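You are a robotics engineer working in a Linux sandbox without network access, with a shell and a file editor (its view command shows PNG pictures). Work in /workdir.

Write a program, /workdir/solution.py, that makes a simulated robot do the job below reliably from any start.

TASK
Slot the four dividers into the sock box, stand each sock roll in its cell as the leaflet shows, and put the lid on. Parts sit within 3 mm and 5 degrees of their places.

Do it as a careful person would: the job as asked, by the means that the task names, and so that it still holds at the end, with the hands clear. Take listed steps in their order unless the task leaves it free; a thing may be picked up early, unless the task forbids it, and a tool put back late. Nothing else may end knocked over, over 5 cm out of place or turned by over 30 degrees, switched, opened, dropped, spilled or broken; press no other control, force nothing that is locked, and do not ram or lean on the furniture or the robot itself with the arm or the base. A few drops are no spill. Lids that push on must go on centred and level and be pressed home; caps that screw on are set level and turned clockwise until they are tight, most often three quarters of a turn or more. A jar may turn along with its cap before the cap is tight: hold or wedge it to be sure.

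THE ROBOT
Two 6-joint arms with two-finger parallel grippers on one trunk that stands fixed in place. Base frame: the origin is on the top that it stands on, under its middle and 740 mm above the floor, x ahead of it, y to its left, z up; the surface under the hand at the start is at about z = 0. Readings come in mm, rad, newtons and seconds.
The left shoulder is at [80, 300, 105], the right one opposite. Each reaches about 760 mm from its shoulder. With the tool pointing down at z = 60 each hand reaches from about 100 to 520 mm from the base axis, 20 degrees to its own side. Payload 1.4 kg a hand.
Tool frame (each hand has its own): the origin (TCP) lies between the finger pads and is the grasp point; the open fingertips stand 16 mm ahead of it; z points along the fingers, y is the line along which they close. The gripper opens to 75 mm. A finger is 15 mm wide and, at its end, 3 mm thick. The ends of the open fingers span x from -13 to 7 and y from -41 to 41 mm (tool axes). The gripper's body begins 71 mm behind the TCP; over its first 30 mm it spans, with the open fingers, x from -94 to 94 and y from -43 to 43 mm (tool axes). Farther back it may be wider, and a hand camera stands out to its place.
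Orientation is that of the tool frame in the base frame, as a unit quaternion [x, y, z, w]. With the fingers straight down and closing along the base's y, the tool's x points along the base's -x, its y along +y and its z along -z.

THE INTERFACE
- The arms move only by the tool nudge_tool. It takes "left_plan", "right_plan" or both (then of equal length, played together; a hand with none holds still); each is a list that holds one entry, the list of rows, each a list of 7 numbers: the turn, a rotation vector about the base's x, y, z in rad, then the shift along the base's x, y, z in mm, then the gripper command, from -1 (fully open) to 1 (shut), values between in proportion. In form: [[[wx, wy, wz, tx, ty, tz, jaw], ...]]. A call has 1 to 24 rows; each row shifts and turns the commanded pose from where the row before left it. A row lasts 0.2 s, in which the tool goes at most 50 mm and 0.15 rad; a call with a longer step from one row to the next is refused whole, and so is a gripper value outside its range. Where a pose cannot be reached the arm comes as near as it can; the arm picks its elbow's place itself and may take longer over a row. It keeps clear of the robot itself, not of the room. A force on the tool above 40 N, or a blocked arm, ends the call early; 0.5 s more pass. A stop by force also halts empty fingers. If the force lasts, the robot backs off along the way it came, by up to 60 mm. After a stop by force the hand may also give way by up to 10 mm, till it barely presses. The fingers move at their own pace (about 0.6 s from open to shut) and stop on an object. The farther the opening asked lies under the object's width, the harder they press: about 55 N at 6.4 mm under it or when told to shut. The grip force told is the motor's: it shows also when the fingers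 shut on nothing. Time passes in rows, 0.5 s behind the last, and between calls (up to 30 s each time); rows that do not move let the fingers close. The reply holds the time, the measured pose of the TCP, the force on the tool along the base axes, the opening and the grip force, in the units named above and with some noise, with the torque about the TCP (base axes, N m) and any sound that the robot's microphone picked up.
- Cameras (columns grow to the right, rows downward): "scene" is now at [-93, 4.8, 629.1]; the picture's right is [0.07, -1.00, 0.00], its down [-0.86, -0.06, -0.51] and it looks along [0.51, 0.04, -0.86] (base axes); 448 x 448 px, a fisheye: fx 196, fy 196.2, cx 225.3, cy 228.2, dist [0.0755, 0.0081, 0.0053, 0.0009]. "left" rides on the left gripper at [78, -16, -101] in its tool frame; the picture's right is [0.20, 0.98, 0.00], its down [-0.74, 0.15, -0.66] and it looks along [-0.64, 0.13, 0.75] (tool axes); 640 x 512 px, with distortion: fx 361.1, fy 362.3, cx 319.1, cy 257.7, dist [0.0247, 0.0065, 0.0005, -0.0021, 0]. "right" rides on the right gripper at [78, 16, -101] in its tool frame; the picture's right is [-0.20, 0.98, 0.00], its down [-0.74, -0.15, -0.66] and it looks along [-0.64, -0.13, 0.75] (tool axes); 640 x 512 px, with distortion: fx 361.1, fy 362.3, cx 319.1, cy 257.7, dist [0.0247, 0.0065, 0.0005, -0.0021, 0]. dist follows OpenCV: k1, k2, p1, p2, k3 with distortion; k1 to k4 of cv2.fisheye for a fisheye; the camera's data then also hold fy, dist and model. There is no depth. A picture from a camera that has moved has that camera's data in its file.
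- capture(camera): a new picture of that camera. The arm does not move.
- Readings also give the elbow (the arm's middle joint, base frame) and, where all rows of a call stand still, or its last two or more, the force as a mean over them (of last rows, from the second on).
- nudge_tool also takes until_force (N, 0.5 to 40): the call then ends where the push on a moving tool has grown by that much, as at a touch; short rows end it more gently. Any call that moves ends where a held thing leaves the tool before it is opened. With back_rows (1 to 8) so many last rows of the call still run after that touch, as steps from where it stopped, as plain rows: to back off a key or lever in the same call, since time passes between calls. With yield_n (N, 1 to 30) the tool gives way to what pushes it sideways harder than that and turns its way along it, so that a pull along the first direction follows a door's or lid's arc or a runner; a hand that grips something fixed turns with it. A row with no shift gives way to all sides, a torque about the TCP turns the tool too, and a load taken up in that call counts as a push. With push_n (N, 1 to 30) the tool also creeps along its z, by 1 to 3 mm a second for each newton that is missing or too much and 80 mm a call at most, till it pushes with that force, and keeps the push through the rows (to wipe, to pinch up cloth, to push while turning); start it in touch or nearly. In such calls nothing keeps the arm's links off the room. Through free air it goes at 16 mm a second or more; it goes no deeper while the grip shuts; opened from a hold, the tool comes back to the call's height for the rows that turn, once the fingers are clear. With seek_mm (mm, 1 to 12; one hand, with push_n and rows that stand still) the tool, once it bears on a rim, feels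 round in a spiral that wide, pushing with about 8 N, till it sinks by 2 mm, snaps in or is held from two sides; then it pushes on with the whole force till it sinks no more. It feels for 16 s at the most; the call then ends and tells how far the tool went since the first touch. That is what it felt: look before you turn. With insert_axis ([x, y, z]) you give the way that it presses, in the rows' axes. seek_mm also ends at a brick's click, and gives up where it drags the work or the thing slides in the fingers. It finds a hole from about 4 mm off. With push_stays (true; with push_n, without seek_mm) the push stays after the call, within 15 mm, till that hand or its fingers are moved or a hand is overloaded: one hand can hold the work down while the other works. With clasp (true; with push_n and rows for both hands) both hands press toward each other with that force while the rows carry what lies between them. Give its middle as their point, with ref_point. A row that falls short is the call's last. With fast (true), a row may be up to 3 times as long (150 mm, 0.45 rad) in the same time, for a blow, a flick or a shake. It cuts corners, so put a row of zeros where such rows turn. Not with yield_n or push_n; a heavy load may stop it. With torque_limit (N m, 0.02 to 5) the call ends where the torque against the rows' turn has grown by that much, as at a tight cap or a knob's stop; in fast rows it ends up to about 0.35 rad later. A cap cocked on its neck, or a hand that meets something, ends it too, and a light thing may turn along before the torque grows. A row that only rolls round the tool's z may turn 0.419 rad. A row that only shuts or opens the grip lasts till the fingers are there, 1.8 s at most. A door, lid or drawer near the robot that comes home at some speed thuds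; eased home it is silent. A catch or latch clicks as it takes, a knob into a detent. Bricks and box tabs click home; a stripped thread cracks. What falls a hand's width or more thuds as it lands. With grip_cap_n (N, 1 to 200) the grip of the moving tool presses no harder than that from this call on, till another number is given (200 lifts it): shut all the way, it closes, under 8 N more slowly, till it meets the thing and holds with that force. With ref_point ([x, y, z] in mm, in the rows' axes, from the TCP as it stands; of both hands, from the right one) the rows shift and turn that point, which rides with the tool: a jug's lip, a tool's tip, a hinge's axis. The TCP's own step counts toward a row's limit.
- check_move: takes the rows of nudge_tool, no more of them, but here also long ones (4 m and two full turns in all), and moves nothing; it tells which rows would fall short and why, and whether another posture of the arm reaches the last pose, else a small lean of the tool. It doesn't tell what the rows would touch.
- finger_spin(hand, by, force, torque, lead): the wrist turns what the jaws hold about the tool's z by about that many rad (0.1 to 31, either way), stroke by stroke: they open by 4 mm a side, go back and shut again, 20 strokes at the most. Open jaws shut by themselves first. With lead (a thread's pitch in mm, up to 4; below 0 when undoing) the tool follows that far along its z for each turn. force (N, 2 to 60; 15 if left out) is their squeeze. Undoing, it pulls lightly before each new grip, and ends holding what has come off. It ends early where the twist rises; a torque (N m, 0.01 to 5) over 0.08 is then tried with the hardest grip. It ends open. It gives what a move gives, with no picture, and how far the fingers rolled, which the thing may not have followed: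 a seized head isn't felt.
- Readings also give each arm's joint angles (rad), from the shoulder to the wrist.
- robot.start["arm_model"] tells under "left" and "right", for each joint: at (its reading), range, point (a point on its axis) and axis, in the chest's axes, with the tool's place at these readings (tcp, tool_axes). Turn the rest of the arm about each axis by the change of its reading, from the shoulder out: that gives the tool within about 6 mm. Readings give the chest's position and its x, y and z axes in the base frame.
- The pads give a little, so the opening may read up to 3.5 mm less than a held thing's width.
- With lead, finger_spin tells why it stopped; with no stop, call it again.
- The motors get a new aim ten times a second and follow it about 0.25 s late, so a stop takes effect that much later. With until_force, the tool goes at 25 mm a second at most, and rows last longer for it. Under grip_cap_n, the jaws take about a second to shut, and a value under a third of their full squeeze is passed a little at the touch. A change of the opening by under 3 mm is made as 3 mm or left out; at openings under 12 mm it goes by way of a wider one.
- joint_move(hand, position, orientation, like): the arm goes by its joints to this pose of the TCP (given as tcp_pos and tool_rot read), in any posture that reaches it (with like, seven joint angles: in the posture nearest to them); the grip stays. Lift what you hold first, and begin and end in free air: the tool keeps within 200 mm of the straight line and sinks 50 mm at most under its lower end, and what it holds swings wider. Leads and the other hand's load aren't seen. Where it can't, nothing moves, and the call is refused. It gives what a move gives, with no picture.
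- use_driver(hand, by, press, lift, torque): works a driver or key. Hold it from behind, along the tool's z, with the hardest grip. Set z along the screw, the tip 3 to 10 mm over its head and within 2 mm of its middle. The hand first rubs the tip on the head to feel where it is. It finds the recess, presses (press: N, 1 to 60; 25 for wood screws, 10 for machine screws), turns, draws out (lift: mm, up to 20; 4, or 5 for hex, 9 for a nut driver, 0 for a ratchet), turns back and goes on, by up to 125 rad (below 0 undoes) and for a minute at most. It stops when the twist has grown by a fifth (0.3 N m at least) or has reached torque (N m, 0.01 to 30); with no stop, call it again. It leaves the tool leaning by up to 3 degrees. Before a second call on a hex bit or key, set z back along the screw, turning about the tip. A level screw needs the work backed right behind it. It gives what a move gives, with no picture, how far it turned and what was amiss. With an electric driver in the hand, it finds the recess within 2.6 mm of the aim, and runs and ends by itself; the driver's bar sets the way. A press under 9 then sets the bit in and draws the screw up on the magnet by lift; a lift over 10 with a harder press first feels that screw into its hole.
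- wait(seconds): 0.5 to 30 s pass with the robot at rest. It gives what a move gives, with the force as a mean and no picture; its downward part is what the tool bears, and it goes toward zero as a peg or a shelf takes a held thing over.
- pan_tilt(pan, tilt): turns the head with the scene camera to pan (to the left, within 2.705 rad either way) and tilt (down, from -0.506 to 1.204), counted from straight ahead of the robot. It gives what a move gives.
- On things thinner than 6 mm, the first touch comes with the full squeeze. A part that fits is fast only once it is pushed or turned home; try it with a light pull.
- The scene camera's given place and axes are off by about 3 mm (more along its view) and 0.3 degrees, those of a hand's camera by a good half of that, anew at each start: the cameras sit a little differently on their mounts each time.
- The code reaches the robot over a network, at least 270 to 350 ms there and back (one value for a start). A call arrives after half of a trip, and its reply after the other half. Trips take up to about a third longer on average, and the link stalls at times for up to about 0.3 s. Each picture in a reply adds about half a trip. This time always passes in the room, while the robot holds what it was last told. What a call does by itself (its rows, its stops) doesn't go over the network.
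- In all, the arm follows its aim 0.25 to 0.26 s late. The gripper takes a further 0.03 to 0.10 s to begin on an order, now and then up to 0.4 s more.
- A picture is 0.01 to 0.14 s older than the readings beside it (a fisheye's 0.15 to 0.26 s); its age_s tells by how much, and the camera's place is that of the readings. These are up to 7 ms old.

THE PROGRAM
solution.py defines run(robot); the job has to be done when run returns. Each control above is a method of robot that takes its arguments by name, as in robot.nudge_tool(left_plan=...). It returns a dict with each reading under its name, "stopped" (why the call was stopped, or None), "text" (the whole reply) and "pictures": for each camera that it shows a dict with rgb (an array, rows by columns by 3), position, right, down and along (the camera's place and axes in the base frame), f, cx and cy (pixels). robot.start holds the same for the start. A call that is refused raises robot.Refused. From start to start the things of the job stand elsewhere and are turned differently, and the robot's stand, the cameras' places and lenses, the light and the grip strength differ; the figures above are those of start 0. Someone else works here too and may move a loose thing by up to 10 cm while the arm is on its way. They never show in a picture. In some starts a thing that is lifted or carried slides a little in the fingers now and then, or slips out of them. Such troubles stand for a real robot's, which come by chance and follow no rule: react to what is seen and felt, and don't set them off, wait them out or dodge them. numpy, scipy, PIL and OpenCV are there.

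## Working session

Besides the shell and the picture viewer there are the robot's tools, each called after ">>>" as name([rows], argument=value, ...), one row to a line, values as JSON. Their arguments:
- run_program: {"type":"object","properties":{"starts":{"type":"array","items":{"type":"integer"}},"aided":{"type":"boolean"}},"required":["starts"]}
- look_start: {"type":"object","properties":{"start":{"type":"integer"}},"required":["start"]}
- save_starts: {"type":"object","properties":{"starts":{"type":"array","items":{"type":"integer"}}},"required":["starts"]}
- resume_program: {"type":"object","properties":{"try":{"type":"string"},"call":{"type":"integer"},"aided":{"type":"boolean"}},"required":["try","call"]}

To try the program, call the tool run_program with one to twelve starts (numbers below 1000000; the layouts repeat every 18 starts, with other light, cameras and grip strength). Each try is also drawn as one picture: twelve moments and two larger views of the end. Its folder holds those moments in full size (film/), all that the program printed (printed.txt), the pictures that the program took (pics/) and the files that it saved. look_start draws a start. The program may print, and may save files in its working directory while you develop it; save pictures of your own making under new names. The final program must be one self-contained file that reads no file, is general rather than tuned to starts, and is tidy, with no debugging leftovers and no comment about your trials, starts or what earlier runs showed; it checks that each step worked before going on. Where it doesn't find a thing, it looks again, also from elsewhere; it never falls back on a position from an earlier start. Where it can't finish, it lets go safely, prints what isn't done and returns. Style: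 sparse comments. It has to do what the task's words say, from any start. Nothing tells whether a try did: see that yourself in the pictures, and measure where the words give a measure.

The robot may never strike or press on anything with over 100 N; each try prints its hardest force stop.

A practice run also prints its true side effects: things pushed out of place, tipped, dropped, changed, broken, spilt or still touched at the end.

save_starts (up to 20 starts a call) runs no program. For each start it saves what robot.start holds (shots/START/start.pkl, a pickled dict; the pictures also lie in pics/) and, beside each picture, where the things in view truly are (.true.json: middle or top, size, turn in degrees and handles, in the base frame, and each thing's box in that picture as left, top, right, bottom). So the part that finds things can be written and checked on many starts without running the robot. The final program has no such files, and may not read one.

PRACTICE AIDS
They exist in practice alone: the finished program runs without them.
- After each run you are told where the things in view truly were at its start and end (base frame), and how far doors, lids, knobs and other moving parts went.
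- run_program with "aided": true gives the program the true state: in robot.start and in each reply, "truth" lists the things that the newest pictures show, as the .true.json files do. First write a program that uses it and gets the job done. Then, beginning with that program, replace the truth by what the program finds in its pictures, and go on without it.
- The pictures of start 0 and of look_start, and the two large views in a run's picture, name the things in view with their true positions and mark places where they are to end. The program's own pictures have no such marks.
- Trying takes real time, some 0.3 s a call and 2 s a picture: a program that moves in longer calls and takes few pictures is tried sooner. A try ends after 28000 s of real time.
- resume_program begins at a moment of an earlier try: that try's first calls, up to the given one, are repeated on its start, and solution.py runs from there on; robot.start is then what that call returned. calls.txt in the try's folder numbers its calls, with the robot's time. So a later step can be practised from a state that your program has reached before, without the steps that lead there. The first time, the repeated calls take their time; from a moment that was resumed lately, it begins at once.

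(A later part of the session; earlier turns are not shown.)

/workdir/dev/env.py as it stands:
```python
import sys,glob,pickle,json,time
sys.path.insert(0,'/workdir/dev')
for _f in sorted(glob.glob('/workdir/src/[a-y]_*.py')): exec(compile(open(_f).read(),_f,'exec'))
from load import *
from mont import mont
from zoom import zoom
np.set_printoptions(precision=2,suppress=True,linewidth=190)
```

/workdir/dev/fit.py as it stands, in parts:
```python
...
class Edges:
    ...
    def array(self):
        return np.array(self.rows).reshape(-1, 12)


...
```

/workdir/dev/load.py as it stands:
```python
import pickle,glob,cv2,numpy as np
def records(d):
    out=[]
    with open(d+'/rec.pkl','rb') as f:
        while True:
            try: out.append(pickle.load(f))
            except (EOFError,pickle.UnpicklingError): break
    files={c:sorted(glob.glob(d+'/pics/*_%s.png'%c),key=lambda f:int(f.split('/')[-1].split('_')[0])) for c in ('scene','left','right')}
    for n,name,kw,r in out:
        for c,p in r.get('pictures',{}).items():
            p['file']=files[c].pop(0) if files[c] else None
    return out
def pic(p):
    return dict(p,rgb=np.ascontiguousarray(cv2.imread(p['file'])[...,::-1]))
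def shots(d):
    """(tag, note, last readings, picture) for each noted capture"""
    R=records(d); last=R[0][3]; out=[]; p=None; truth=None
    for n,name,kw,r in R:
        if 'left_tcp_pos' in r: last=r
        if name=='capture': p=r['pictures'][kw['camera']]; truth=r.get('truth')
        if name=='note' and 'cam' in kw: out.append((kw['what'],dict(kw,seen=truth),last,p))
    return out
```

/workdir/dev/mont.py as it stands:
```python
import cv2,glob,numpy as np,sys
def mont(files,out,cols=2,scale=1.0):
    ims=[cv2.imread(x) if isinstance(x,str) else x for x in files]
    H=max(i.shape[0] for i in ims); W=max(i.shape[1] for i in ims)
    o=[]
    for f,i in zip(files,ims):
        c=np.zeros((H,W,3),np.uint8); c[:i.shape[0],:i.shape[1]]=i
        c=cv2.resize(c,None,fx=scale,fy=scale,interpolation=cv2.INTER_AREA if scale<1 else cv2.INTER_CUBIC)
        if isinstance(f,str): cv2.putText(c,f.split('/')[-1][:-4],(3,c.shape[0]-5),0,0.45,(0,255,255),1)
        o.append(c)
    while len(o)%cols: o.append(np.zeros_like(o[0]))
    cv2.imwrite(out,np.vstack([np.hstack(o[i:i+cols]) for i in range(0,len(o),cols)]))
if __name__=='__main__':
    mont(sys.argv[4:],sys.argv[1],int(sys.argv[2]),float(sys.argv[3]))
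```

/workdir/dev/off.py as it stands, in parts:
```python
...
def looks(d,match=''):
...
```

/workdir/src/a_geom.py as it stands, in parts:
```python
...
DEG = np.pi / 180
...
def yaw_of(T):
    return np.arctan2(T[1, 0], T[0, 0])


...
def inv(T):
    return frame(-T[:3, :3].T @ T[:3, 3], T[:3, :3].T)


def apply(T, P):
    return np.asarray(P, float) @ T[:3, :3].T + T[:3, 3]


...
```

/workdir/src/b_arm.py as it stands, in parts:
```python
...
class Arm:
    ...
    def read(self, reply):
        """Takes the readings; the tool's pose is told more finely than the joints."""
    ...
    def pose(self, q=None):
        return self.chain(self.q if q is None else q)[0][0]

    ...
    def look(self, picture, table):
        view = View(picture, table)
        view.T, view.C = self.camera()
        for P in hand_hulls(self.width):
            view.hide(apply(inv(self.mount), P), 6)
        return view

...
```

```bash
cd /workdir && for k in 25 29 27; do echo "=== $k"; cut -c1-230 runs/017_start$k/log.txt | head -60; done
```

```text
=== 25
  9 left  calibrate:1050                     box ok hits 230 share 1.00 strain  1.8 moved [3.3 2.  2. ] [-0.2 -1.2  2.5] tcp [237.3 285.  208.4] w 75.1 F [ 0.3 -0.7  1.9] rolls 1
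 11 left  calibrate:1050                     box ok hits 239 share 0.93 strain  2.8 moved [-0.8  2.8  1.4] [ 0.3 -0.2  0.2] tcp [277.  216.8 180.8] w 75.1 F [-2.1  3.  -3.7] rolls 2
 13 left  calibrate:1050                     box ok hits 186 share 0.89 strain  2.2 moved [-0.7 -1.8  0.5] [ 0.2 -0.2 -0.2] tcp [306.6 311.7 176.2] w 75.1 F [-4.3 -1.7 -3.9] rolls 2
 15 left  read_leaflet:1055                  box -- hits   0 share 0.00 strain  0.0 moved [ 0.4  0.4 -0.8] [0.  0.1 0.1] tcp [487.5  55.2 189.3] w 75.1 F [-6.4  4.5 -4.2] rolls 2
['black', 'grey', 'white', 'blue', 'green', 'teal', 'red', 'yellow', 'pink']
CHECKPOINT call 15 step 0 cpu 4
 17 left  slot:1163/find_dividers:1156       box ok hits  69 share 0.93 strain  2.9 moved [ 2.3 -0.8 -0.1] [-0.   0.  -0.3] tcp [219.1 403.4 176.3] w 75.1 F [3.4 0.1 3.5] rolls 2
 19 left  slot:1163/find_dividers:1156       box -- hits   0 share 0.00 strain  0.0 moved [-0.3  0.4  0.1] [0.  0.  0.1] tcp [289.2 464.9 184.7] w 75.1 F [-2.1 -2.4 -2.3] rolls 2
 21 left  slot:1163/find_dividers:1156       box ok hits  77 share 0.99 strain  1.2 moved [0.1 0.  0.9] [ 0.1 -0.1  0. ] tcp [352.3 431.  179.4] w 75.1 F [1.2 0.  0.5] rolls 2
     choose left long [311. 575.   4.] cost 28 [-71.   0.  39.] (yaw 90 lean 0) (yaw 90 lean 0) t 0.1
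     choose left long [264.9 595.8   4. ] cost 29 [-71.   0.  39.] (yaw 90 lean 0) (yaw 90 lean 0) t 0.1
     choose left long [311. 575.   4.] cost 28 [-71.   0.  39.] (yaw 90 lean 0) (yaw 90 lean 0) t 0.1
 23 left  slot:1168/take:1108                box ok hits  32 share 0.76 strain  0.9 moved [0.1 0.5 0.4] [ 0. -0. -0.] tcp [311.2 478.5 102.8] w 75.1 F [1.2 0.7 2.4] rolls 2
     glide 25 slot:1168/take:1111 left [ 0.1 -0.1 -0.1  0.1 -0.6 -0. ] F [-0.6 -2.   1.2]
     settle slot:1168/take:1111 calls 0 from [ 0.1 -0.1 -0.1  0.1 -0.6 -0. ] to [ 0.1 -0.1 -0.1  0.1 -0.6 -0. ] F [-0.6 -2.   1.2]
     settle slot:1168/take:1111 calls 5 from [ 0.2 -0.3  0.1 -0.7  0.5 -1. ] to [-0.1  0.1  0.4  0.9 -0.3 -0.2] F [2.4 2.  0.5]
     glide 33 slot:1174 left [-0.1  0.1  0.1  0.6  0.6 -0.3] F [ 0.3 -1.  -4.2]
     fit 23: hits 193 share 0.96 strain 3.9 d [-0.1 -0.4 -0.2 -4.6 -1.3  4.7] sd [0.2 0.3 0.  0.7 0.3 0.9]
 36 left  slot:1177                          box ok hits 160 share 0.93 strain  0.9 moved [ 0.6  0.2 -0.2] [ 0.2 -0.   0. ] tcp [365.8 107.6 138.7] w 3.2 F [ 2.  -0.7 -1.4] rolls 2
     fit 36: hits 55 share 0.98 strain 1.1 d [-0.3 -0.3  0.1  0.2 -0.4 -0.4] sd [0.2 0.3 0.2 0.3 0.3 1.8]
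 38 left  slot:1181                          box ok hits 173 share 0.95 strain  0.9 moved [-0.   0.6 -0.4] [ 0.  0. -0.] tcp [346.1 214.1 134.8] w 3.2 F [ 5.4 -1.1  2.1] rolls 2
     glide 39 slot:1182 left [ 0.2 -0.  -0.4  0.3 -1.8 -1.4] F [ 5.9 -2.2  1.4]
     settle slot:1183 calls 4 from [ 0.2 -0.  -0.4  0.3 -1.8 -1.4] to [-0.2  0.   0.3 -0.1  0.3  0. ] F [-2.7  0.7 -2.5]
     glide 44 slot:1184 left [ 0.4 -0.  -0.3  0.2 -2.3 -0.5] F [ 0.6 -0.6  1.9]
     glide 45 slot:1185 left [-0.5 -0.1 -0.3 -1.3  1.6  0.8] F [-6.1  1.8 -3.1]
     glide 46 slot:1187 left [ 0.1 -0.   0.2  0.5 -0.4 -0.5] F [-0.3  1.1  1.8]
 47 left  slot:1188                          box ok hits 135 share 0.84 strain  1.9 moved [-0.7 -0.1  0.5] [ 0.  -0.1 -0.1] tcp [364.4 210.7  98.5] w 3.2 F [-0.3  1.1  1.8] rolls 2
     settle slot:1189 calls 1 from [ 0.   0.   0.2  0.4 -1.2 -0.1] to [-0.  -0.   0.2 -0.2  0.8 -0.3] F [ 4.1 -1.2  0.5]
Traceback (most recent call last):
  File "solution.py", line 1435, in run
    if k >= first: checkpoint(job, k); f(*a)
                                       ~^^^^
  File "solution.py", line 1190, in slot
    arm.glide(tool(FLOOR - 1), 5)
    ~~~~~~~~~^^^^^^^^^^^^^^^^^^^^
  File "solution.py", line 1409, in _dbg_glide
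    _glide(self, goal, *a, **k)
    ~~~~~~^^^^^^^^^^^^^^^^^^^^^
  File "solution.py", line 360, in glide
    self.follow(path, min(2 * pace + 6, 42), rest)
    ~~~~~~~~~~~^^^^^^^^^^^^^^^^^^^^^^^^^^^^^^^^^^^
  File "solution.py", line 348, in follow
    self.send(aims, rest)
    ~~~~~~~~~^^^^^^^^^^^^
  File "solution.py", line 328, in send
    raise Trouble(f"{self.name} arm stopped: {self.reply['stopped'] or 'out of reach'}")
<run_path>.Trouble: left arm stopped: stopped in row 11 (left hand): the force on the tool passed its limit at 48 N (the readings are from after the stop); the commanded pose is now the measured one

=== 29
  9 left  calibrate:1050                     box ok hits 247 share 0.98 strain  3.1 moved [-6.1  6.8  5.5] [-0.5 -1.8  0.7] tcp [223.6 261.2 211.3] w 75.1 F [ 2.5 -0.2  3. ] rolls 2
 11 left  calibrate:1050                     box ok hits 237 share 0.91 strain  2.2 moved [-1.5 -0.5 -0.8] [-0.3  0.4  0.3] tcp [267.7 183.2 186.4] w 75.1 F [ 0.3  1.1 -1.1] rolls 2
 13 left  calibrate:1050                     box ok hits 174 share 0.92 strain  0.7 moved [ 0.5 -0.5  0. ] [-0.1 -0.2 -0.3] tcp [304.6 271.4 175.2] w 75.1 F [-0.7  0.   1.8] rolls 2
 15 left  read_leaflet:1055                  box -- hits   0 share 0.00 strain  0.0 moved [ 0.2  0.5 -0.2] [0.  0.  0.1] tcp [456.6 -15.2 176. ] w 75.1 F [ 8.8 -9.   5.4] rolls 2
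['black', 'grey', 'white', 'blue', 'green', 'teal', 'red', 'yellow', 'pink']
CHECKPOINT call 15 step 0 cpu 4
 17 left  slot:1163/find_dividers:1156       box -- hits  23 share 0.92 strain  0.2 moved [-0.  0. -0.] [-0.  0.  0.] tcp [207.4 402.  167.9] w 75.1 F [2.8 2.3 2.8] rolls 2
 19 left  slot:1163/find_dividers:1156       box -- hits   0 share 0.00 strain  0.0 moved [-0.  0. -0.] [-0.  0.  0.] tcp [281.5 423.  185.1] w 75.1 F [-4.9 -1.7 -4. ] rolls 2
 21 left  slot:1163/find_dividers:1156       box ok hits  71 share 1.00 strain  1.1 moved [ 0.3 -0.4  0.6] [ 0.1 -0.  -0.1] tcp [343.6 389.1 178.5] w 75.1 F [-5.3 -0.1 -4.1] rolls 3
     choose left long [340.4 546.4   0. ] cost 30 [-71.   0.  39.] (yaw 97 lean 0) (yaw -90 lean 0) t 0.1
     choose left long [291.  546.1   8. ] cost 28 [-71.   0.  39.] (yaw 90 lean 0) (yaw -90 lean 0) t 0.1
     choose left long [291.  546.1   8. ] cost 28 [-71.   0.  39.] (yaw 90 lean 0) (yaw -90 lean 0) t 0.1
 23 left  slot:1168/take:1108                box -- hits   0 share 0.00 strain  0.0 moved [ 0.   0.1 -0.2] [-0.  -0.   0.1] tcp [290.5 449.8 105.7] w 75.1 F [-0.9 -2.2  0.7] rolls 3
     glide 25 slot:1168/take:1111 left [ 0.2 -0.1 -0.  -0.5 -0.7 -1.7] F [-0.6 -2.3  1.3]
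     settle slot:1168/take:1111 calls 1 from [ 0.2 -0.1 -0.  -0.5 -0.7 -1.7] to [-0.1  0.1 -0.   1.1 -0.  -0.3] F [-2.2 -3.3 -1.6]
     settle slot:1168/take:1111 calls 3 from [ 0.1 -0.2 -0.  -1.3  0.4  0. ] to [-0.  -0.1 -0.2 -0.5  0.2  0. ] F [4.6 4.6 0. ]
     glide 32 slot:1174 left [-0.1 -0.1 -0.  -0.8  0.3  0.1] F [ 0.1  0.5 -3.9]
     fit 23: hits 189 share 0.94 strain 0.9 d [-0.2  0.1  0.1 -1.4 -1.8  1.4] sd [0.2 0.2 0.  0.4 0.2 0.6]
 36 left  slot:1177                          box ok hits 157 share 0.90 strain  0.4 moved [-0.5  0.3 -0.7] [-0.1  0.1 -0. ] tcp [356.5 406.9 137.3] w 3.2 F [4.1 1.8 1.4] rolls 3
     fit 36: hits 50 share 0.93 strain 1.4 d [-0.2  0.3  0.1  0.6 -1.4 -0.4] sd [0.2 0.2 0.1 0.3 0.3 1.8]
 38 left  slot:1181                          box ok hits 154 share 0.88 strain  1.2 moved [-0.  -1.   0.5] [-0.1 -0.2 -0.1] tcp [338.8 305.8 137.6] w 3.2 F [ 6.6 -2.5  2.2] rolls 3
     glide 39 slot:1182 left [-0.2  0.  -0.  -1.9  0.6  1.2] F [-0.1 -0.4  2.3]
     settle slot:1183 calls 2 from [-0.2  0.  -0.  -1.9  0.6  1.2] to [-0.2  0.  -0.3  0.1 -0.6  0. ] F [-5.8  1.5 -3.1]
     glide 42 slot:1184 left [-0.2  0.   0.3 -0.1  1.8  1.4] F [ 5.1 -0.1  1.2]
     glide 43 slot:1185 left [-0.1 -0.   0.2 -1.3  0.2 -0.5] F [-2.1  0.1  0.3]
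     glide 44 slot:1187 left [-0.4 -0.1  0.  -0.   1.7 -0.8] F [-0.8  0.9  2. ]
 45 left  slot:1188                          box ok hits  97 share 0.80 strain  1.5 moved [-0.5  1.1 -0. ] [-0.   0.   0.3] tcp [356.2 310.8  97.4] w 3.2 F [-0.8  0.9  2. ] rolls 3
     settle slot:1189 calls 2 from [-0.4 -0.   0.3 -1.2  2.1 -0.8] to [-0.   0.1 -0.   0.4  0.6 -0.2] F [ 6.1 -1.5  0.7]
Traceback (most recent call last):
  File "solution.py", line 1435, in run
    if k >= first: checkpoint(job, k); f(*a)
                                       ~^^^^
  File "solution.py", line 1190, in slot
    arm.glide(tool(FLOOR - 1), 5)
    ~~~~~~~~~^^^^^^^^^^^^^^^^^^^^
  File "solution.py", line 1409, in _dbg_glide
    _glide(self, goal, *a, **k)
    ~~~~~~^^^^^^^^^^^^^^^^^^^^^
  File "solution.py", line 360, in glide
    self.follow(path, min(2 * pace + 6, 42), rest)
    ~~~~~~~~~~~^^^^^^^^^^^^^^^^^^^^^^^^^^^^^^^^^^^
  File "solution.py", line 348, in follow
    self.send(aims, rest)
    ~~~~~~~~~^^^^^^^^^^^^
  File "solution.py", line 328, in send
    raise Trouble(f"{self.name} arm stopped: {self.reply['stopped'] or 'out of reach'}")
<run_path>.Trouble: left arm stopped: stopped in row 8 (left hand): the force on the tool passed its limit at 48 N (the readings are from after the stop); the commanded pose is now the measured one

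=== 27
  9 left  calibrate:1050                     box ok hits 204 share 0.91 strain 10.9 moved [13.6  9.4 -5.5] [2.9 2.8 3.7] tcp [253.1 296.9 201.8] w 75.1 F [ 2.7 -0.5  2.6] rolls 1
 11 left  calibrate:1050                     box ok hits 213 share 0.87 strain 12.4 moved [-3.   6.1  2.6] [ 1.1 -0.4  0. ] tcp [288.1 229.5 189.5] w 75.1 F [-1.9  2.5 -4.6] rolls 2
 13 left  calibrate:1050                     box ok hits 182 share 0.84 strain  4.8 moved [-0.7 -1.6  1.1] [-0.2  0.2 -0.2] tcp [312.6 315.8 177.7] w 75.1 F [ 2.1 -1.1  3. ] rolls 2
 15 left  read_leaflet:1055                  box -- hits   0 share 0.00 strain  0.0 moved [ 0.9  0.2 -1. ] [ 0.  -0.   0.1] tcp [493.8 -14.5 181.7] w 75.1 F [-5.   5.3 -3. ] rolls 2
['black', 'grey', 'white', 'blue', 'green', 'teal', 'red', 'yellow', 'pink']
CHECKPOINT call 15 step 0 cpu 4
 18 left  slot:1163/find_dividers:1156       box -- hits  11 share 0.92 strain  0.2 moved [ 0.  0. -0.] [-0.  0.  0.] tcp [177.1 443.1 191. ] w 75.1 F [1. 1. 1.] rolls 3
 20 left  slot:1163/find_dividers:1156       box -- hits   0 share 0.00 strain  0.0 moved [ 0.  0. -0.] [-0.  0.  0.] tcp [247.9 492.1 192.6] w 75.1 F [-4.  -3.4 -4.2] rolls 2
 22 left  slot:1163/find_dividers:1156       box -- hits  17 share 0.94 strain  3.3 moved [ 0.  0. -0.] [0. 0. 0.] tcp [307.  470.6 191.9] w 75.1 F [-3.9 -3.  -4.1] rolls 2
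     choose left long [160.3 605.9   0. ] cost 28 [-71.   0.  39.] (yaw 96 lean 0) (yaw -90 lean 0) t 0.1
     choose left long [299.2 599.9   8. ] cost 24 [-71.   0.  39.] (yaw 89 lean 0) (yaw -90 lean 0) t 0.1
     choose left long [299.2 599.9   8. ] cost 24 [-71.   0.  39.] (yaw 89 lean 0) (yaw -90 lean 0) t 0.1
 24 left  slot:1168/take:1108                box -- hits   0 share 0.00 strain  0.0 moved [-0.  0. -0.] [0. 0. 0.] tcp [295.5 504.6 108.3] w 75.1 F [-3.6 -3.8 -2. ] rolls 2
     glide 26 slot:1168/take:1111 left [ 0.3 -0.3 -0.1  0.1 -1.5 -0.4] F [3.4 3.3 1.5]
     settle slot:1168/take:1111 calls 1 from [ 0.3 -0.3 -0.1  0.1 -1.5 -0.4] to [ 0.  -0.1 -0.3 -0.4 -0.4  0.1] F [-0.3  1.8 -1.5]
     settle slot:1168/take:1111 calls 5 from [ 0.   0.1  0.1 -0.8  0.7 -0.7] to [-0.2  0.2 -0.2  0.1  0.5  0.6] F [-1.3  0.1 -2.3]
     glide 35 slot:1174 left [ 0.  -0.1  0.1 -0.1 -0.2 -1.9] F [ 0.6  0.2 -3.3]
     fit 24: hits 189 share 0.94 strain 0.8 d [-0.3 -0.1  0.1 -2.   0.9  0.4] sd [0.3 0.2 0.  0.3 0.2 0.6]
 39 left  slot:1177                          box ok hits 149 share 0.86 strain  6.8 moved [ 2.7 -0.1  1.8] [-0.2 -0.3  0.2] tcp [376.5 455.9 142. ] w 3.1 F [4.9 3.2 1.2] rolls 2
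     fit 39: hits 52 share 0.91 strain 0.5 d [ 0.  -0.2  0.1 -0.6 -0.8 -1.1] sd [0.1 0.3 0.1 0.3 0.3 1.9]
 41 left  slot:1181                          box ok hits 137 share 0.91 strain  1.2 moved [ 0.1 -1.1  0.2] [ 0.  -0.  -0.3] tcp [355.2 351.6 135.7] w 3.1 F [5.4 0.  1.7] rolls 2
     glide 42 slot:1182 left [ 0.   0.2 -0.1  1.5 -0.9 -0.2] F [ 4.6 -0.1  1.4]
     settle slot:1183 calls 2 from [ 0.   0.2 -0.1  1.5 -0.9 -0.2] to [-0.   0.1  0.4 -0.5 -0.1 -0.3] F [ 4.5  0.6 -0.5]
     glide 45 slot:1184 left [-0.2  0.1 -0.2 -1.   1.5 -0. ] F [-2.4 -1.1  0.2]
     glide 46 slot:1185 left [ 0.3  0.1  0.2  0.8 -1.1  0.2] F [-3.9 -1.1 -1.1]
     glide 47 slot:1187 left [ 0.1  0.1 -0.2 -0.3 -0.8 -0.1] F [-4.6 -1.9 -1.5]
 48 left  slot:1188                          box ok hits  91 share 0.81 strain  1.6 moved [-0.1 -0.6  0.2] [-0.1 -0.  -0.1] tcp [372.8 354.7 100. ] w 3.1 F [-4.6 -1.9 -1.5] rolls 2
     settle slot:1189 calls 0 from [ 0.1  0.2 -0.2  0.3 -0.7  0.1] to [ 0.1  0.2 -0.2  0.3 -0.7  0.1] F [-4.6 -1.9 -1.5]
     glide 49 slot:1190 left [ 0.   0.2  0.1 -0.1  0.3  0.6] F [-0.5 -1.6  2.4]
 53 left  slot:1194                          box ok hits 185 share 0.93 strain  1.6 moved [-0.   1.6  0.1] [0.2 0.  0.3] tcp [364.1 361.7 159.6] w 75.1 F [3.8 1.1 0. ] rolls 2
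CHECKPOINT call 53 step 1 cpu 8
     choose left long [160.3 605.9   0. ] cost 29 [-71.   0.  39.] (yaw 96 lean 0) (yaw 90 lean 0) t 0.1
     choose left long [160.3 605.9   0. ] cost 29 [-71.   0.  39.] (yaw 96 lean 0) (yaw 90 lean 0) t 0.1
 56 left  slot:1168/take:1108                box -- hits   0 share 0.00 strain  0.0 moved [ 0.2 -0.3 -0.5] [-0.1  0.  -0.1] tcp [171.4 509.8  99.6] w 75.1 F [1.8 3.  1. ] rolls 2
     glide 58 slot:1168/take:1111 left [ 0.  -0.1 -0.3 -1.8  0.2 -0.6] F [0.7 1.4 2.7]
     settle slot:1168/take:1111 calls 3 from [ 0.  -0.1 -0.3 -1.8  0.2 -0.6] to [-0.1  0.  -0.2 -0.1  0.1 -0.1] F [-0.1 -3.2  0.3]
     settle slot:1168/take:1111 calls 2 from [ 0.1  0.   0.3 -0.7 -1.   0.5] to [ 0.1  0.   0.3  0.   0.1 -0.1] F [-1.  -4.7 -2. ]
     glide 66 slot:1174 left [-0.2  0.6 -0.2  1.5  0.3 -1.5] F [ 0.1  0.7 -3.3]
Traceback (most recent call last):
  File "solution.py", line 1435, in run
    if k >= first: checkpoint(job, k); f(*a)
                                       ~^^^^
  File "solution.py", line 1176, in slot
    self.travel(arm, arm.way_up(tool(70, 100), 30)[-1])
                     ~~~~~~~~~~^^^^^^^^^^^^^^^^^^^
  File "solution.py", line 385, in way_up
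    raise Trouble(f'{self.name} arm cannot reach')
<run_path>.Trouble: left arm cannot reach

     fit 56: hits 189 share 0.94 strain 4.0 d [-0.4 -0.3  0.4 -6.  -3.   3.7] sd [0.2 0.2 0.  0.3 0.2 0.6]
```

```bash
cd /workdir && cat > dev/t30.py <<'E'
exec(open('/workdir/dev/off.py').read())
for d in sys.argv[1:]:
  print(d)
  for n,tag,job,arm in looks(d,'slot'):
    if arm.held is None: continue
    th=job.truth
    v=job.look(arm)
    box=[t for t in th if t['name']=='sock box']
    H=arm.pose()@arm.hold
    div=[t for t in th if 'divider' in t['name']]
    div=sorted(div,key=lambda t:np.linalg.norm(np.array(t.get('centre',t.get('middle')))-H[:3,3]))[:1]
    B=inv(job.box)@H
    print(n,tag,'est in box',apply(B,[0,0,24]).round(1),'yaw %.2f'%(yaw_of(B)/DEG),'box est',job.box[:3,3].round(1),'%.2f'%(yaw_of(job.box)/DEG))
    print('     ',box,div)
E
python3 dev/t30.py runs/017_start25 runs/017_start29 runs/017_start27 | cut -c1-500
```

```text
runs/017_start25
36 slot:1177 est in box [  36.6 -102.7  123.9] yaw 90.35 box est [328.5 281.2   0. ] 0.09
      [{'name': 'sock box', 'centre': [325.0, 280.0, 40.0], 'size': [274.0, 232.0, 80.0], 'yaw': -90.0, 'tilt': 0, 'foot_top_z': [0.0, 80.0]}] [{'name': 'long divider', 'centre': [362.0, 176.0, 125.0], 'size': [258.0, 4.0, 48.0], 'yaw': -89.0, 'tilt': 0, 'foot_top_z': [101.0, 150.0]}]
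38 slot:1181 est in box [ 35.7   1.6 119.6] yaw 75.06 box est [328.5 281.2   0. ] 0.09
      [{'name': 'sock box', 'centre': [325.0, 280.0, 40.0], 'size': [274.0, 232.0, 80.0], 'yaw': -90.0, 'tilt': 0, 'foot_top_z': [0.0, 80.0]}] [{'name': 'long divider', 'centre': [360.0, 281.0, 121.0], 'size': [258.0, 4.0, 48.0], 'yaw': -105.0, 'tilt': 0, 'foot_top_z': [97.0, 146.0]}]
47 slot:1188 est in box [35.6  0.4 83. ] yaw 90.17 box est [328.5 281.2   0. ] 0.09
      [{'name': 'sock box', 'centre': [325.0, 280.0, 40.0], 'size': [274.0, 232.0, 80.0], 'yaw': -90.0, 'tilt': 0, 'foot_top_z': [0.0, 80.0]}] [{'name': 'long divider', 'centre': [360.0, 279.0, 85.0], 'size': [258.0, 4.0, 48.0], 'yaw': -90.0, 'tilt': 0, 'foot_top_z': [61.0, 109.0]}]
runs/017_start29
36 slot:1177 est in box [ 35.8  98.  122.6] yaw -89.97 box est [321.8 237.1   0. ] 0.38
      [{'name': 'sock box', 'centre': [325.0, 230.0, 40.0], 'size': [274.0, 232.0, 80.0], 'yaw': -90.0, 'tilt': 0, 'foot_top_z': [0.0, 80.0]}] [{'name': 'long divider', 'centre': [359.0, 328.0, 123.0], 'size': [258.0, 4.0, 48.0], 'yaw': 90.0, 'tilt': 1, 'foot_top_z': [97.0, 148.0]}]
38 slot:1181 est in box [ 36.1  -1.3 122.6] yaw -75.04 box est [321.8 237.1   0. ] 0.38
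      [{'name': 'sock box', 'centre': [325.0, 230.0, 40.0], 'size': [274.0, 232.0, 80.0], 'yaw': -90.0, 'tilt': 0, 'foot_top_z': [0.0, 80.0]}] [{'name': 'long divider', 'centre': [360.0, 229.0, 123.0], 'size': [258.0, 4.0, 48.0], 'yaw': 105.0, 'tilt': 1, 'foot_top_z': [97.0, 149.0]}]
45 slot:1188 est in box [35.1  1.1 82.2] yaw -89.73 box est [321.8 237.1   0. ] 0.38
      [{'name': 'sock box', 'centre': [325.0, 230.0, 40.0], 'size': [274.0, 232.0, 80.0], 'yaw': -90.0, 'tilt': 0, 'foot_top_z': [0.0, 80.0]}] [{'name': 'long divider', 'centre': [360.0, 231.0, 82.0], 'size': [258.0, 4.0, 48.0], 'yaw': 90.0, 'tilt': 1, 'foot_top_z': [57.0, 108.0]}]
runs/017_start27
39 slot:1177 est in box [ 41.2 100.1 126.9] yaw -89.59 box est [334.5 284.7   0. ] -0.48
      [{'name': 'sock box', 'centre': [325.0, 280.0, 40.0], 'size': [274.0, 232.0, 80.0], 'yaw': -90.0, 'tilt': 0, 'foot_top_z': [0.0, 80.0]}] [{'name': 'long divider', 'centre': [366.0, 381.0, 126.0], 'size': [258.0, 4.0, 48.0], 'yaw': 90.0, 'tilt': 1, 'foot_top_z': [100.0, 152.0]}]
41 slot:1181 est in box [ 38.3  -1.4 119.4] yaw -75.10 box est [334.5 284.7   0. ] -0.48
      [{'name': 'sock box', 'centre': [325.0, 280.0, 40.0], 'size': [274.0, 232.0, 80.0], 'yaw': -90.0, 'tilt': 0, 'foot_top_z': [0.0, 80.0]}] [{'name': 'long divider', 'centre': [363.0, 279.0, 120.0], 'size': [258.0, 4.0, 48.0], 'yaw': 105.0, 'tilt': 1, 'foot_top_z': [94.0, 145.0]}]
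48 slot:1188 est in box [37.4 -0.4 83.3] yaw -90.25 box est [334.5 284.7   0. ] -0.48
      [{'name': 'sock box', 'centre': [325.0, 280.0, 40.0], 'size': [274.0, 232.0, 80.0], 'yaw': -90.0, 'tilt': 0, 'foot_top_z': [0.0, 80.0]}] [{'name': 'long divider', 'centre': [362.0, 280.0, 84.0], 'size': [258.0, 4.0, 48.0], 'yaw': 90.0, 'tilt': 0, 'foot_top_z': [59.0, 109.0]}]
```

```bash
cd /workdir && python3 dev/mont.py /tmp/m.png 3 0.9 runs/017_start25/dbg/036.jpg runs/017_start25/dbg/038.jpg runs/017_start25/dbg/047.jpg runs/017_start29/dbg/036.jpg runs/017_start29/dbg/038.jpg runs/017_start29/dbg/045.jpg; ls -la /tmp/m.png
```

```text
-rw-r--r-- 1 agent agent 1860571 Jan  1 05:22 /tmp/m.png
```

View /tmp/m.png

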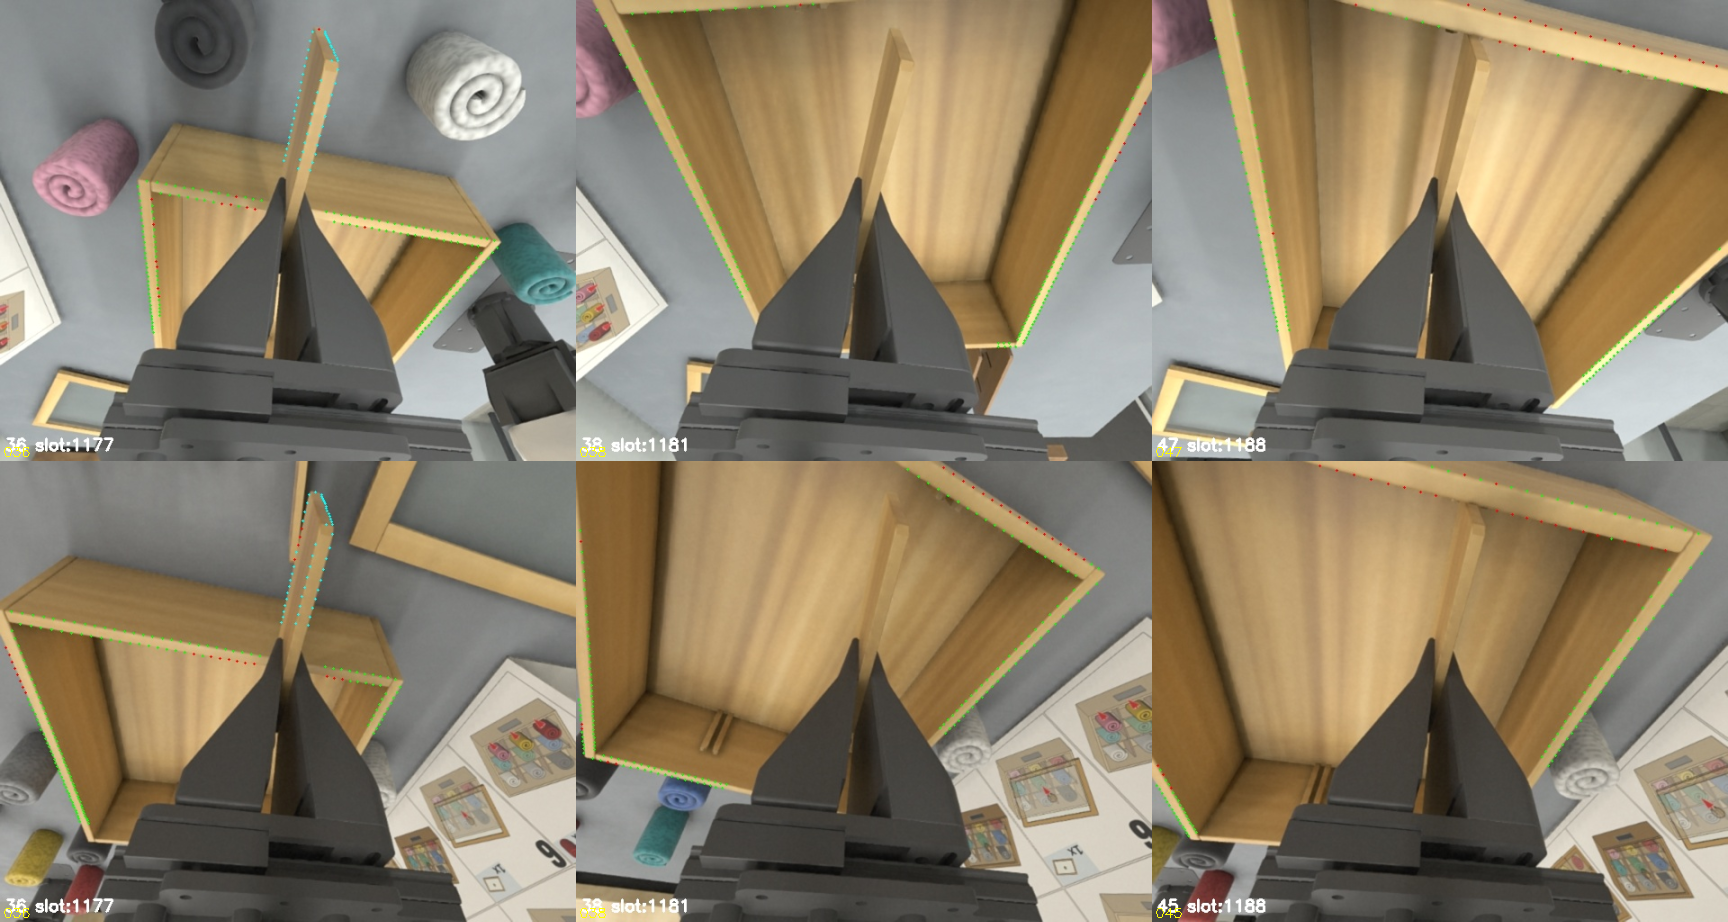

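```bash
cd /workdir && python3 - <<'E'
import sys
sys.path.insert(0,'dev')
from load import records
import numpy as np
np.set_printoptions(precision=1,suppress=True,linewidth=200)
for d in ('runs/017_start25','runs/017_start29'):
    R=records(d)
    for n,name,kw,r in R[-3:]:
        if name=='nudge_tool':
            rows=np.array(kw['left_plan'][0])
            print(n,name,len(rows)); print(np.c_[np.degrees(rows[:,:3]),rows[:,3:]].cumsum(0)[:,:6])
            print(r['text'][:900])
            print([t for t in r.get('truth',[]) if 'long' in t['name'] or 'box' in t['name']])
E
```

```text
48 nudge_tool 2
[[-0.1 -0.4 -0.1  2.8 -0.8  1.8]
 [-0.1 -0.4 -0.1  2.8 -0.8  1.8]]
t: 95.5
left_tcp_pos: [361.7, 204.9, 97.5]
left_tool_rot: [-0.694, 0.72, 0.0, -0.013]
left_wrist_force: [4.1, -1.2, 0.5]
left_wrist_torque: [0.05, 0.07, -0.07]
left_width: 3.2
left_grip_force: 57.2
left_joint angles: [0.155, 0.154, 0.0, 1.773, 1.229, 1.55, 1.689]
left_elbow: [120.0, 291.0, 366.1]
right_tcp_pos: [-183.3, -653.6, 232.4]
right_tool_rot: [0.835, 0.433, -0.298, 0.162]
right_wrist_force: [-0.2, 0.4, 1.1]
right_wrist_torque: [0.06, -0.03, 0.04]
right_width: 75.1
right_grip_force: 0.1
right_joint angles: [-2.178, 0.194, 0.0, 1.288, 0.967, 1.562, 0.01]
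right_elbow: [20.0, -358.0, 364.1]
left joints allow a turn about the tool's z of: [4.014, -0.349]
chest position: [-0.1, 0.1, 105.0]
chest axes: [[1.0, 0.0, 0.0], [0.0, 1.0, 0.0], [0.0, 0.0, 1.0]]
head pan, tilt: [0.3, 1.002]
[{'name': 'long divider', 'centre': [262.0, 590.0, 32.0], 'size': [258.0, 4.0, 48.0], 'yaw': -90.0, 'tilt': 0, 'foot_top_z': [8.0, 56.0]}, {'name': 'long divider', 'centre': [362.0, 279.0, 84.0], 'size': [258.0, 4.0, 48.0], 'yaw': -90.0, 'tilt': 0, 'foot_top_z': [60.0, 108.0]}, {'name': 'sock box lid', 'centre': [522.0, 713.0, 18.0], 'size': [274.0, 232.0, 35.0], 'yaw': 158.0, 'tilt': 0, 'foot_top_z': [0.0, 35.0]}, {'name': 'sock box', 'centre': [325.0, 280.0, 40.0], 'size': [274.0, 232.0, 80.0], 'yaw': -90.0, 'tilt': 0, 'foot_top_z': [0.0, 80.0]}]
49 nudge_tool 14
[[  0.1   0.4  -0.   -1.8   0.3  -6.8]
 [  0.1   0.4  -0.   -1.9   0.3 -11.2]
 [  0.1   0.4  -0.   -2.    0.3 -15.6]
 [  0.1   0.4  -0.   -2.2   0.3 -20.1]
 [  0.    0.4  -1.   -3.1   0.4 -24.5]
 [  0.    0.4  -1.   -3.2   0.4 -28.9]
 [  0.    0.4  -1.   -3.3   0.4 -33.3]
 [  0.    0.4  -1.   -3.4   0.4 -37.8]
 [  0.    0.4  -1.   -3.5   0.5 -42.2]
 [  0.    0.4  -1.1  -3.7   0.3 -46.6]
 [  0.    0.4  -1.1  -3.9   0.3 -51.1]
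 [  0.    0.4  -1.1  -4.    0.3 -55.5]
 [  0.    0.4  -1.1  -4.    0.3 -55.5]
 [  0.    0.4  -1.1  -4.    0.3 -55.5]]
t: 99.2
left_tcp_pos: [359.1, 205.0, 75.8]
left_tool_rot: [-0.694, 0.72, -0.013, -0.015]
left_wrist_force: [-3.7, 2.9, 6.2]
left_wrist_torque: [-0.19, -0.08, 0.03]
left_width: 3.2
left_grip_force: 56.5
left_joint angles: [0.147, 0.143, 0.0, 1.876, 1.121, 1.531, 1.681]
left_elbow: [117.1, 292.0, 366.1]
right_tcp_pos: [-183.3, -653.5, 232.3]
right_tool_rot: [0.835, 0.433, -0.298, 0.162]
right_wrist_force: [-0.5, 0.5, -0.2]
right_wrist_torque: [0.04, -0.03, 0.01]
right_width: 75.1
right_grip_force: 0.0
right_joint angles: [-2.178, 0.194, 0.0, 1.288, 0.967, 1.562, 0.01]
right_elbow: [20.0, -358.0, 364.1]
left joints allow a turn about the tool's z of: [3.84, -0.349]
chest position: [-0.1, 0.1, 105.0]
chest axes: [[1.0, 0.0, 0.0001], [0.0, 1.0, 0.0], [-0.0001, 0.0, 1.0]]
head pan, tilt: [0.3, 1.002]
stops so far: 1, the hardest at 48 N
stopped in row 11 (left hand): the force on the tool pass
[{'name': 'long divider', 'centre': [262.0, 590.0, 32.0], 'size': [258.0, 4.0, 48.0], 'yaw': -90.0, 'tilt': 0, 'foot_top_z': [8.0, 56.0]}, {'name': 'long divider', 'centre': [360.0, 280.0, 69.0], 'size': [258.0, 4.0, 48.0], 'yaw': -89.0, 'tilt': 4, 'foot_top_z': [36.0, 102.0]}, {'name': 'sock box lid', 'centre': [522.0, 713.0, 18.0], 'size': [274.0, 232.0, 35.0], 'yaw': 158.0, 'tilt': 0, 'foot_top_z': [0.0, 35.0]}, {'name': 'sock box', 'centre': [325.0, 280.0, 40.0], 'size': [274.0, 232.0, 80.0], 'yaw': -90.0, 'tilt': 0, 'foot_top_z': [0.0, 80.0]}]
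46 nudge_tool 2
[[-0.1 -0.4 -0.2  1.8 -1.4  1.6]
 [-0.1 -0.4 -0.2  1.8 -1.4  1.6]]
t: 96.1
left_tcp_pos: [362.5, 302.4, 94.1]
left_tool_rot: [0.708, 0.706, -0.007, -0.01]
left_wrist_force: [-2.5, 0.7, -1.2]
left_wrist_torque: [-0.05, 0.04, -0.06]
left_width: 3.2
left_grip_force: 58.1
left_joint angles: [0.138, 0.157, 0.0, 1.78, 1.23, 1.571, -1.436]
left_elbow: [121.0, 292.0, 366.0]
right_tcp_pos: [-184.9, -651.6, 229.4]
right_tool_rot: [0.835, 0.432, -0.301, 0.158]
right_wrist_force: [-0.2, -0.3, -0.2]
right_wrist_torque: [0.1, 0.03, 0.02]
right_width: 75.1
right_grip_force: 0.0
right_joint angles: [-2.18, 0.185, 0.0, 1.312, 0.948, 1.571, 0.007]
right_elbow: [20.9, -356.0, 365.2]
left joints allow a turn about the tool's z of: [0.524, -3.665]
chest position: [-0.0, 0.0, 104.8]
chest axes: [[1.0, 0.0, 0.0], [0.0, 1.0, 0.0], [0.0, 0.0, 1.0]]
head pan, tilt: [0.298, 1.0]
[{'name': 'long divider', 'centre': [346.0, 539.0, 24.0], 'size': [258.0, 4.0, 48.0], 'yaw': -84.0, 'tilt': 0, 'foot_top_z': [0.0, 48.0]}, {'name': 'long divider', 'centre': [362.0, 230.0, 83.0], 'size': [258.0, 4.0, 48.0], 'yaw': 90.0, 'tilt': 1, 'foot_top_z': [58.0, 108.0]}, {'name': 'sock box lid', 'centre': [524.0, 545.0, 18.0], 'size': [274.0, 232.0, 35.0], 'yaw': 85.0, 'tilt': 0, 'foot_top_z': [0.0, 35.0]}, {'name': 'sock box', 'centre': [325.0, 230.0, 40.0], 'size': [274.0, 232.0, 80.0], 'yaw': -90.0, 'tilt': 0, 'foot_top_z': [0.0, 80.0]}]
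47 nudge_tool 2
[[-0.  -0.  -1.4 -0.3  0.2  0.4]
 [-0.  -0.  -1.4 -0.3  0.2  0.4]]
t: 97.3
left_tcp_pos: [362.1, 302.0, 94.1]
left_tool_rot: [0.711, 0.703, -0.007, -0.01]
left_wrist_force: [6.1, -1.5, 0.7]
left_wrist_torque: [-0.03, 0.04, 0.01]
left_width: 3.2
left_grip_force: 58.2
left_joint angles: [0.138, 0.154, 0.0, 1.784, 1.23, 1.571, -1.443]
left_elbow: [119.8, 292.2, 365.9]
right_tcp_pos: [-184.9, -651.7, 229.4]
right_tool_rot: [0.835, 0.432, -0.301, 0.158]
right_wrist_force: [-0.2, 0.7, -0.2]
right_wrist_torque: [0.11, 0.01, -0.05]
right_width: 75.1
right_grip_force: 0.0
right_joint angles: [-2.18, 0.185, 0.0, 1.312, 0.948, 1.571, 0.007]
right_elbow: [20.9, -356.0, 365.2]
left joints allow a turn about the tool's z of: [0.524, -3.665]
chest position: [-0.0, 0.0, 104.8]
chest axes: [[1.0, 0.0, 0.0], [0.0, 1.0, 0.0], [0.0, 0.0, 1.0]]
head pan, tilt: [0.298, 1.0]
[{'name': 'long divider', 'centre': [346.0, 539.0, 24.0], 'size': [258.0, 4.0, 48.0], 'yaw': -84.0, 'tilt': 0, 'foot_top_z': [0.0, 48.0]}, {'name': 'long divider', 'centre': [361.0, 230.0, 83.0], 'size': [258.0, 4.0, 48.0], 'yaw': 90.0, 'tilt': 1, 'foot_top_z': [57.0, 108.0]}, {'name': 'sock box lid', 'centre': [524.0, 545.0, 18.0], 'size': [274.0, 232.0, 35.0], 'yaw': 85.0, 'tilt': 0, 'foot_top_z': [0.0, 35.0]}, {'name': 'sock box', 'centre': [325.0, 230.0, 40.0], 'size': [274.0, 232.0, 80.0], 'yaw': -90.0, 'tilt': 0, 'foot_top_z': [0.0, 80.0]}]
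48 nudge_tool 14
[[  0.1   0.4   0.   -0.3   0.   -6.5]
 [  0.1   0.4   0.   -0.3   0.  -10.9]
 [  0.1   0.4   0.   -0.3   0.  -15.4]
 [  0.1   0.4   0.   -0.3   0.  -19.8]
 [  0.1   0.4   0.   -0.3   0.  -24.2]
 [  0.1   0.4  -0.   -0.3   0.1 -28.7]
 [  0.1   0.4  -0.   -0.3   0.1 -33.1]
 [  0.1   0.4  -0.   -0.3   0.1 -37.5]
 [  0.1   0.4  -0.   -0.3   0.1 -42. ]
 [  0.1   0.4  -0.   -0.3   0.1 -46.4]
 [  0.1   0.4  -0.   -0.3   0.1 -50.8]
 [  0.1   0.4  -0.   -0.3   0.2 -55.2]
 [  0.1   0.4  -0.   -0.3   0.2 -55.2]
 [  0.1   0.4  -0.   -0.3   0.2 -55.2]]
t: 100.2
left_tcp_pos: [358.4, 303.7, 89.1]
left_tool_rot: [0.711, 0.703, 0.003, -0.009]
left_wrist_force: [-3.6, -1.2, 7.9]
left_wrist_torque: [-0.03, -0.11, 0.03]
left_width: 3.2
left_grip_force: 57.7
left_joint angles: [0.143, 0.129, 0.0, 1.834, 1.189, 1.588, -1.44]
left_elbow: [114.0, 292.0, 367.1]
right_tcp_pos: [-185.1, -651.5, 229.3]
right_tool_rot: [0.835, 0.432, -0.302, 0.157]
right_wrist_force: [0.2, 0.5, 0.3]
right_wrist_torque: [0.05, -0.01, -0.01]
right_width: 75.1
right_grip_force: 0.0
right_joint angles: [-2.18, 0.185, 0.0, 1.312, 0.948, 1.573, 0.007]
right_elbow: [20.9, -356.0, 365.2]
left joints allow a turn about the tool's z of: [0.524, -3.665]
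chest position: [-0.0, 0.0, 104.8]
chest axes: [[1.0, 0.0, 0.0001], [0.0, 1.0, 0.0001], [-0.0001, -0.0001, 1.0]]
head pan, tilt: [0.298, 1.0]
stops so far: 1, the hardest at 48 N
stopped in row 8 (left hand): the force on the to
[{'name': 'long divider', 'centre': [346.0, 539.0, 24.0], 'size': [258.0, 4.0, 48.0], 'yaw': -84.0, 'tilt': 0, 'foot_top_z': [0.0, 48.0]}, {'name': 'long divider', 'centre': [358.0, 230.0, 78.0], 'size': [258.0, 4.0, 48.0], 'yaw': 90.0, 'tilt': 1, 'foot_top_z': [54.0, 102.0]}, {'name': 'sock box lid', 'centre': [524.0, 545.0, 18.0], 'size': [274.0, 232.0, 35.0], 'yaw': 85.0, 'tilt': 0, 'foot_top_z': [0.0, 35.0]}, {'name': 'sock box', 'centre': [325.0, 230.0, 40.0], 'size': [274.0, 232.0, 80.0], 'yaw': -90.0, 'tilt': 0, 'foot_top_z': [0.0, 80.0]}]
```

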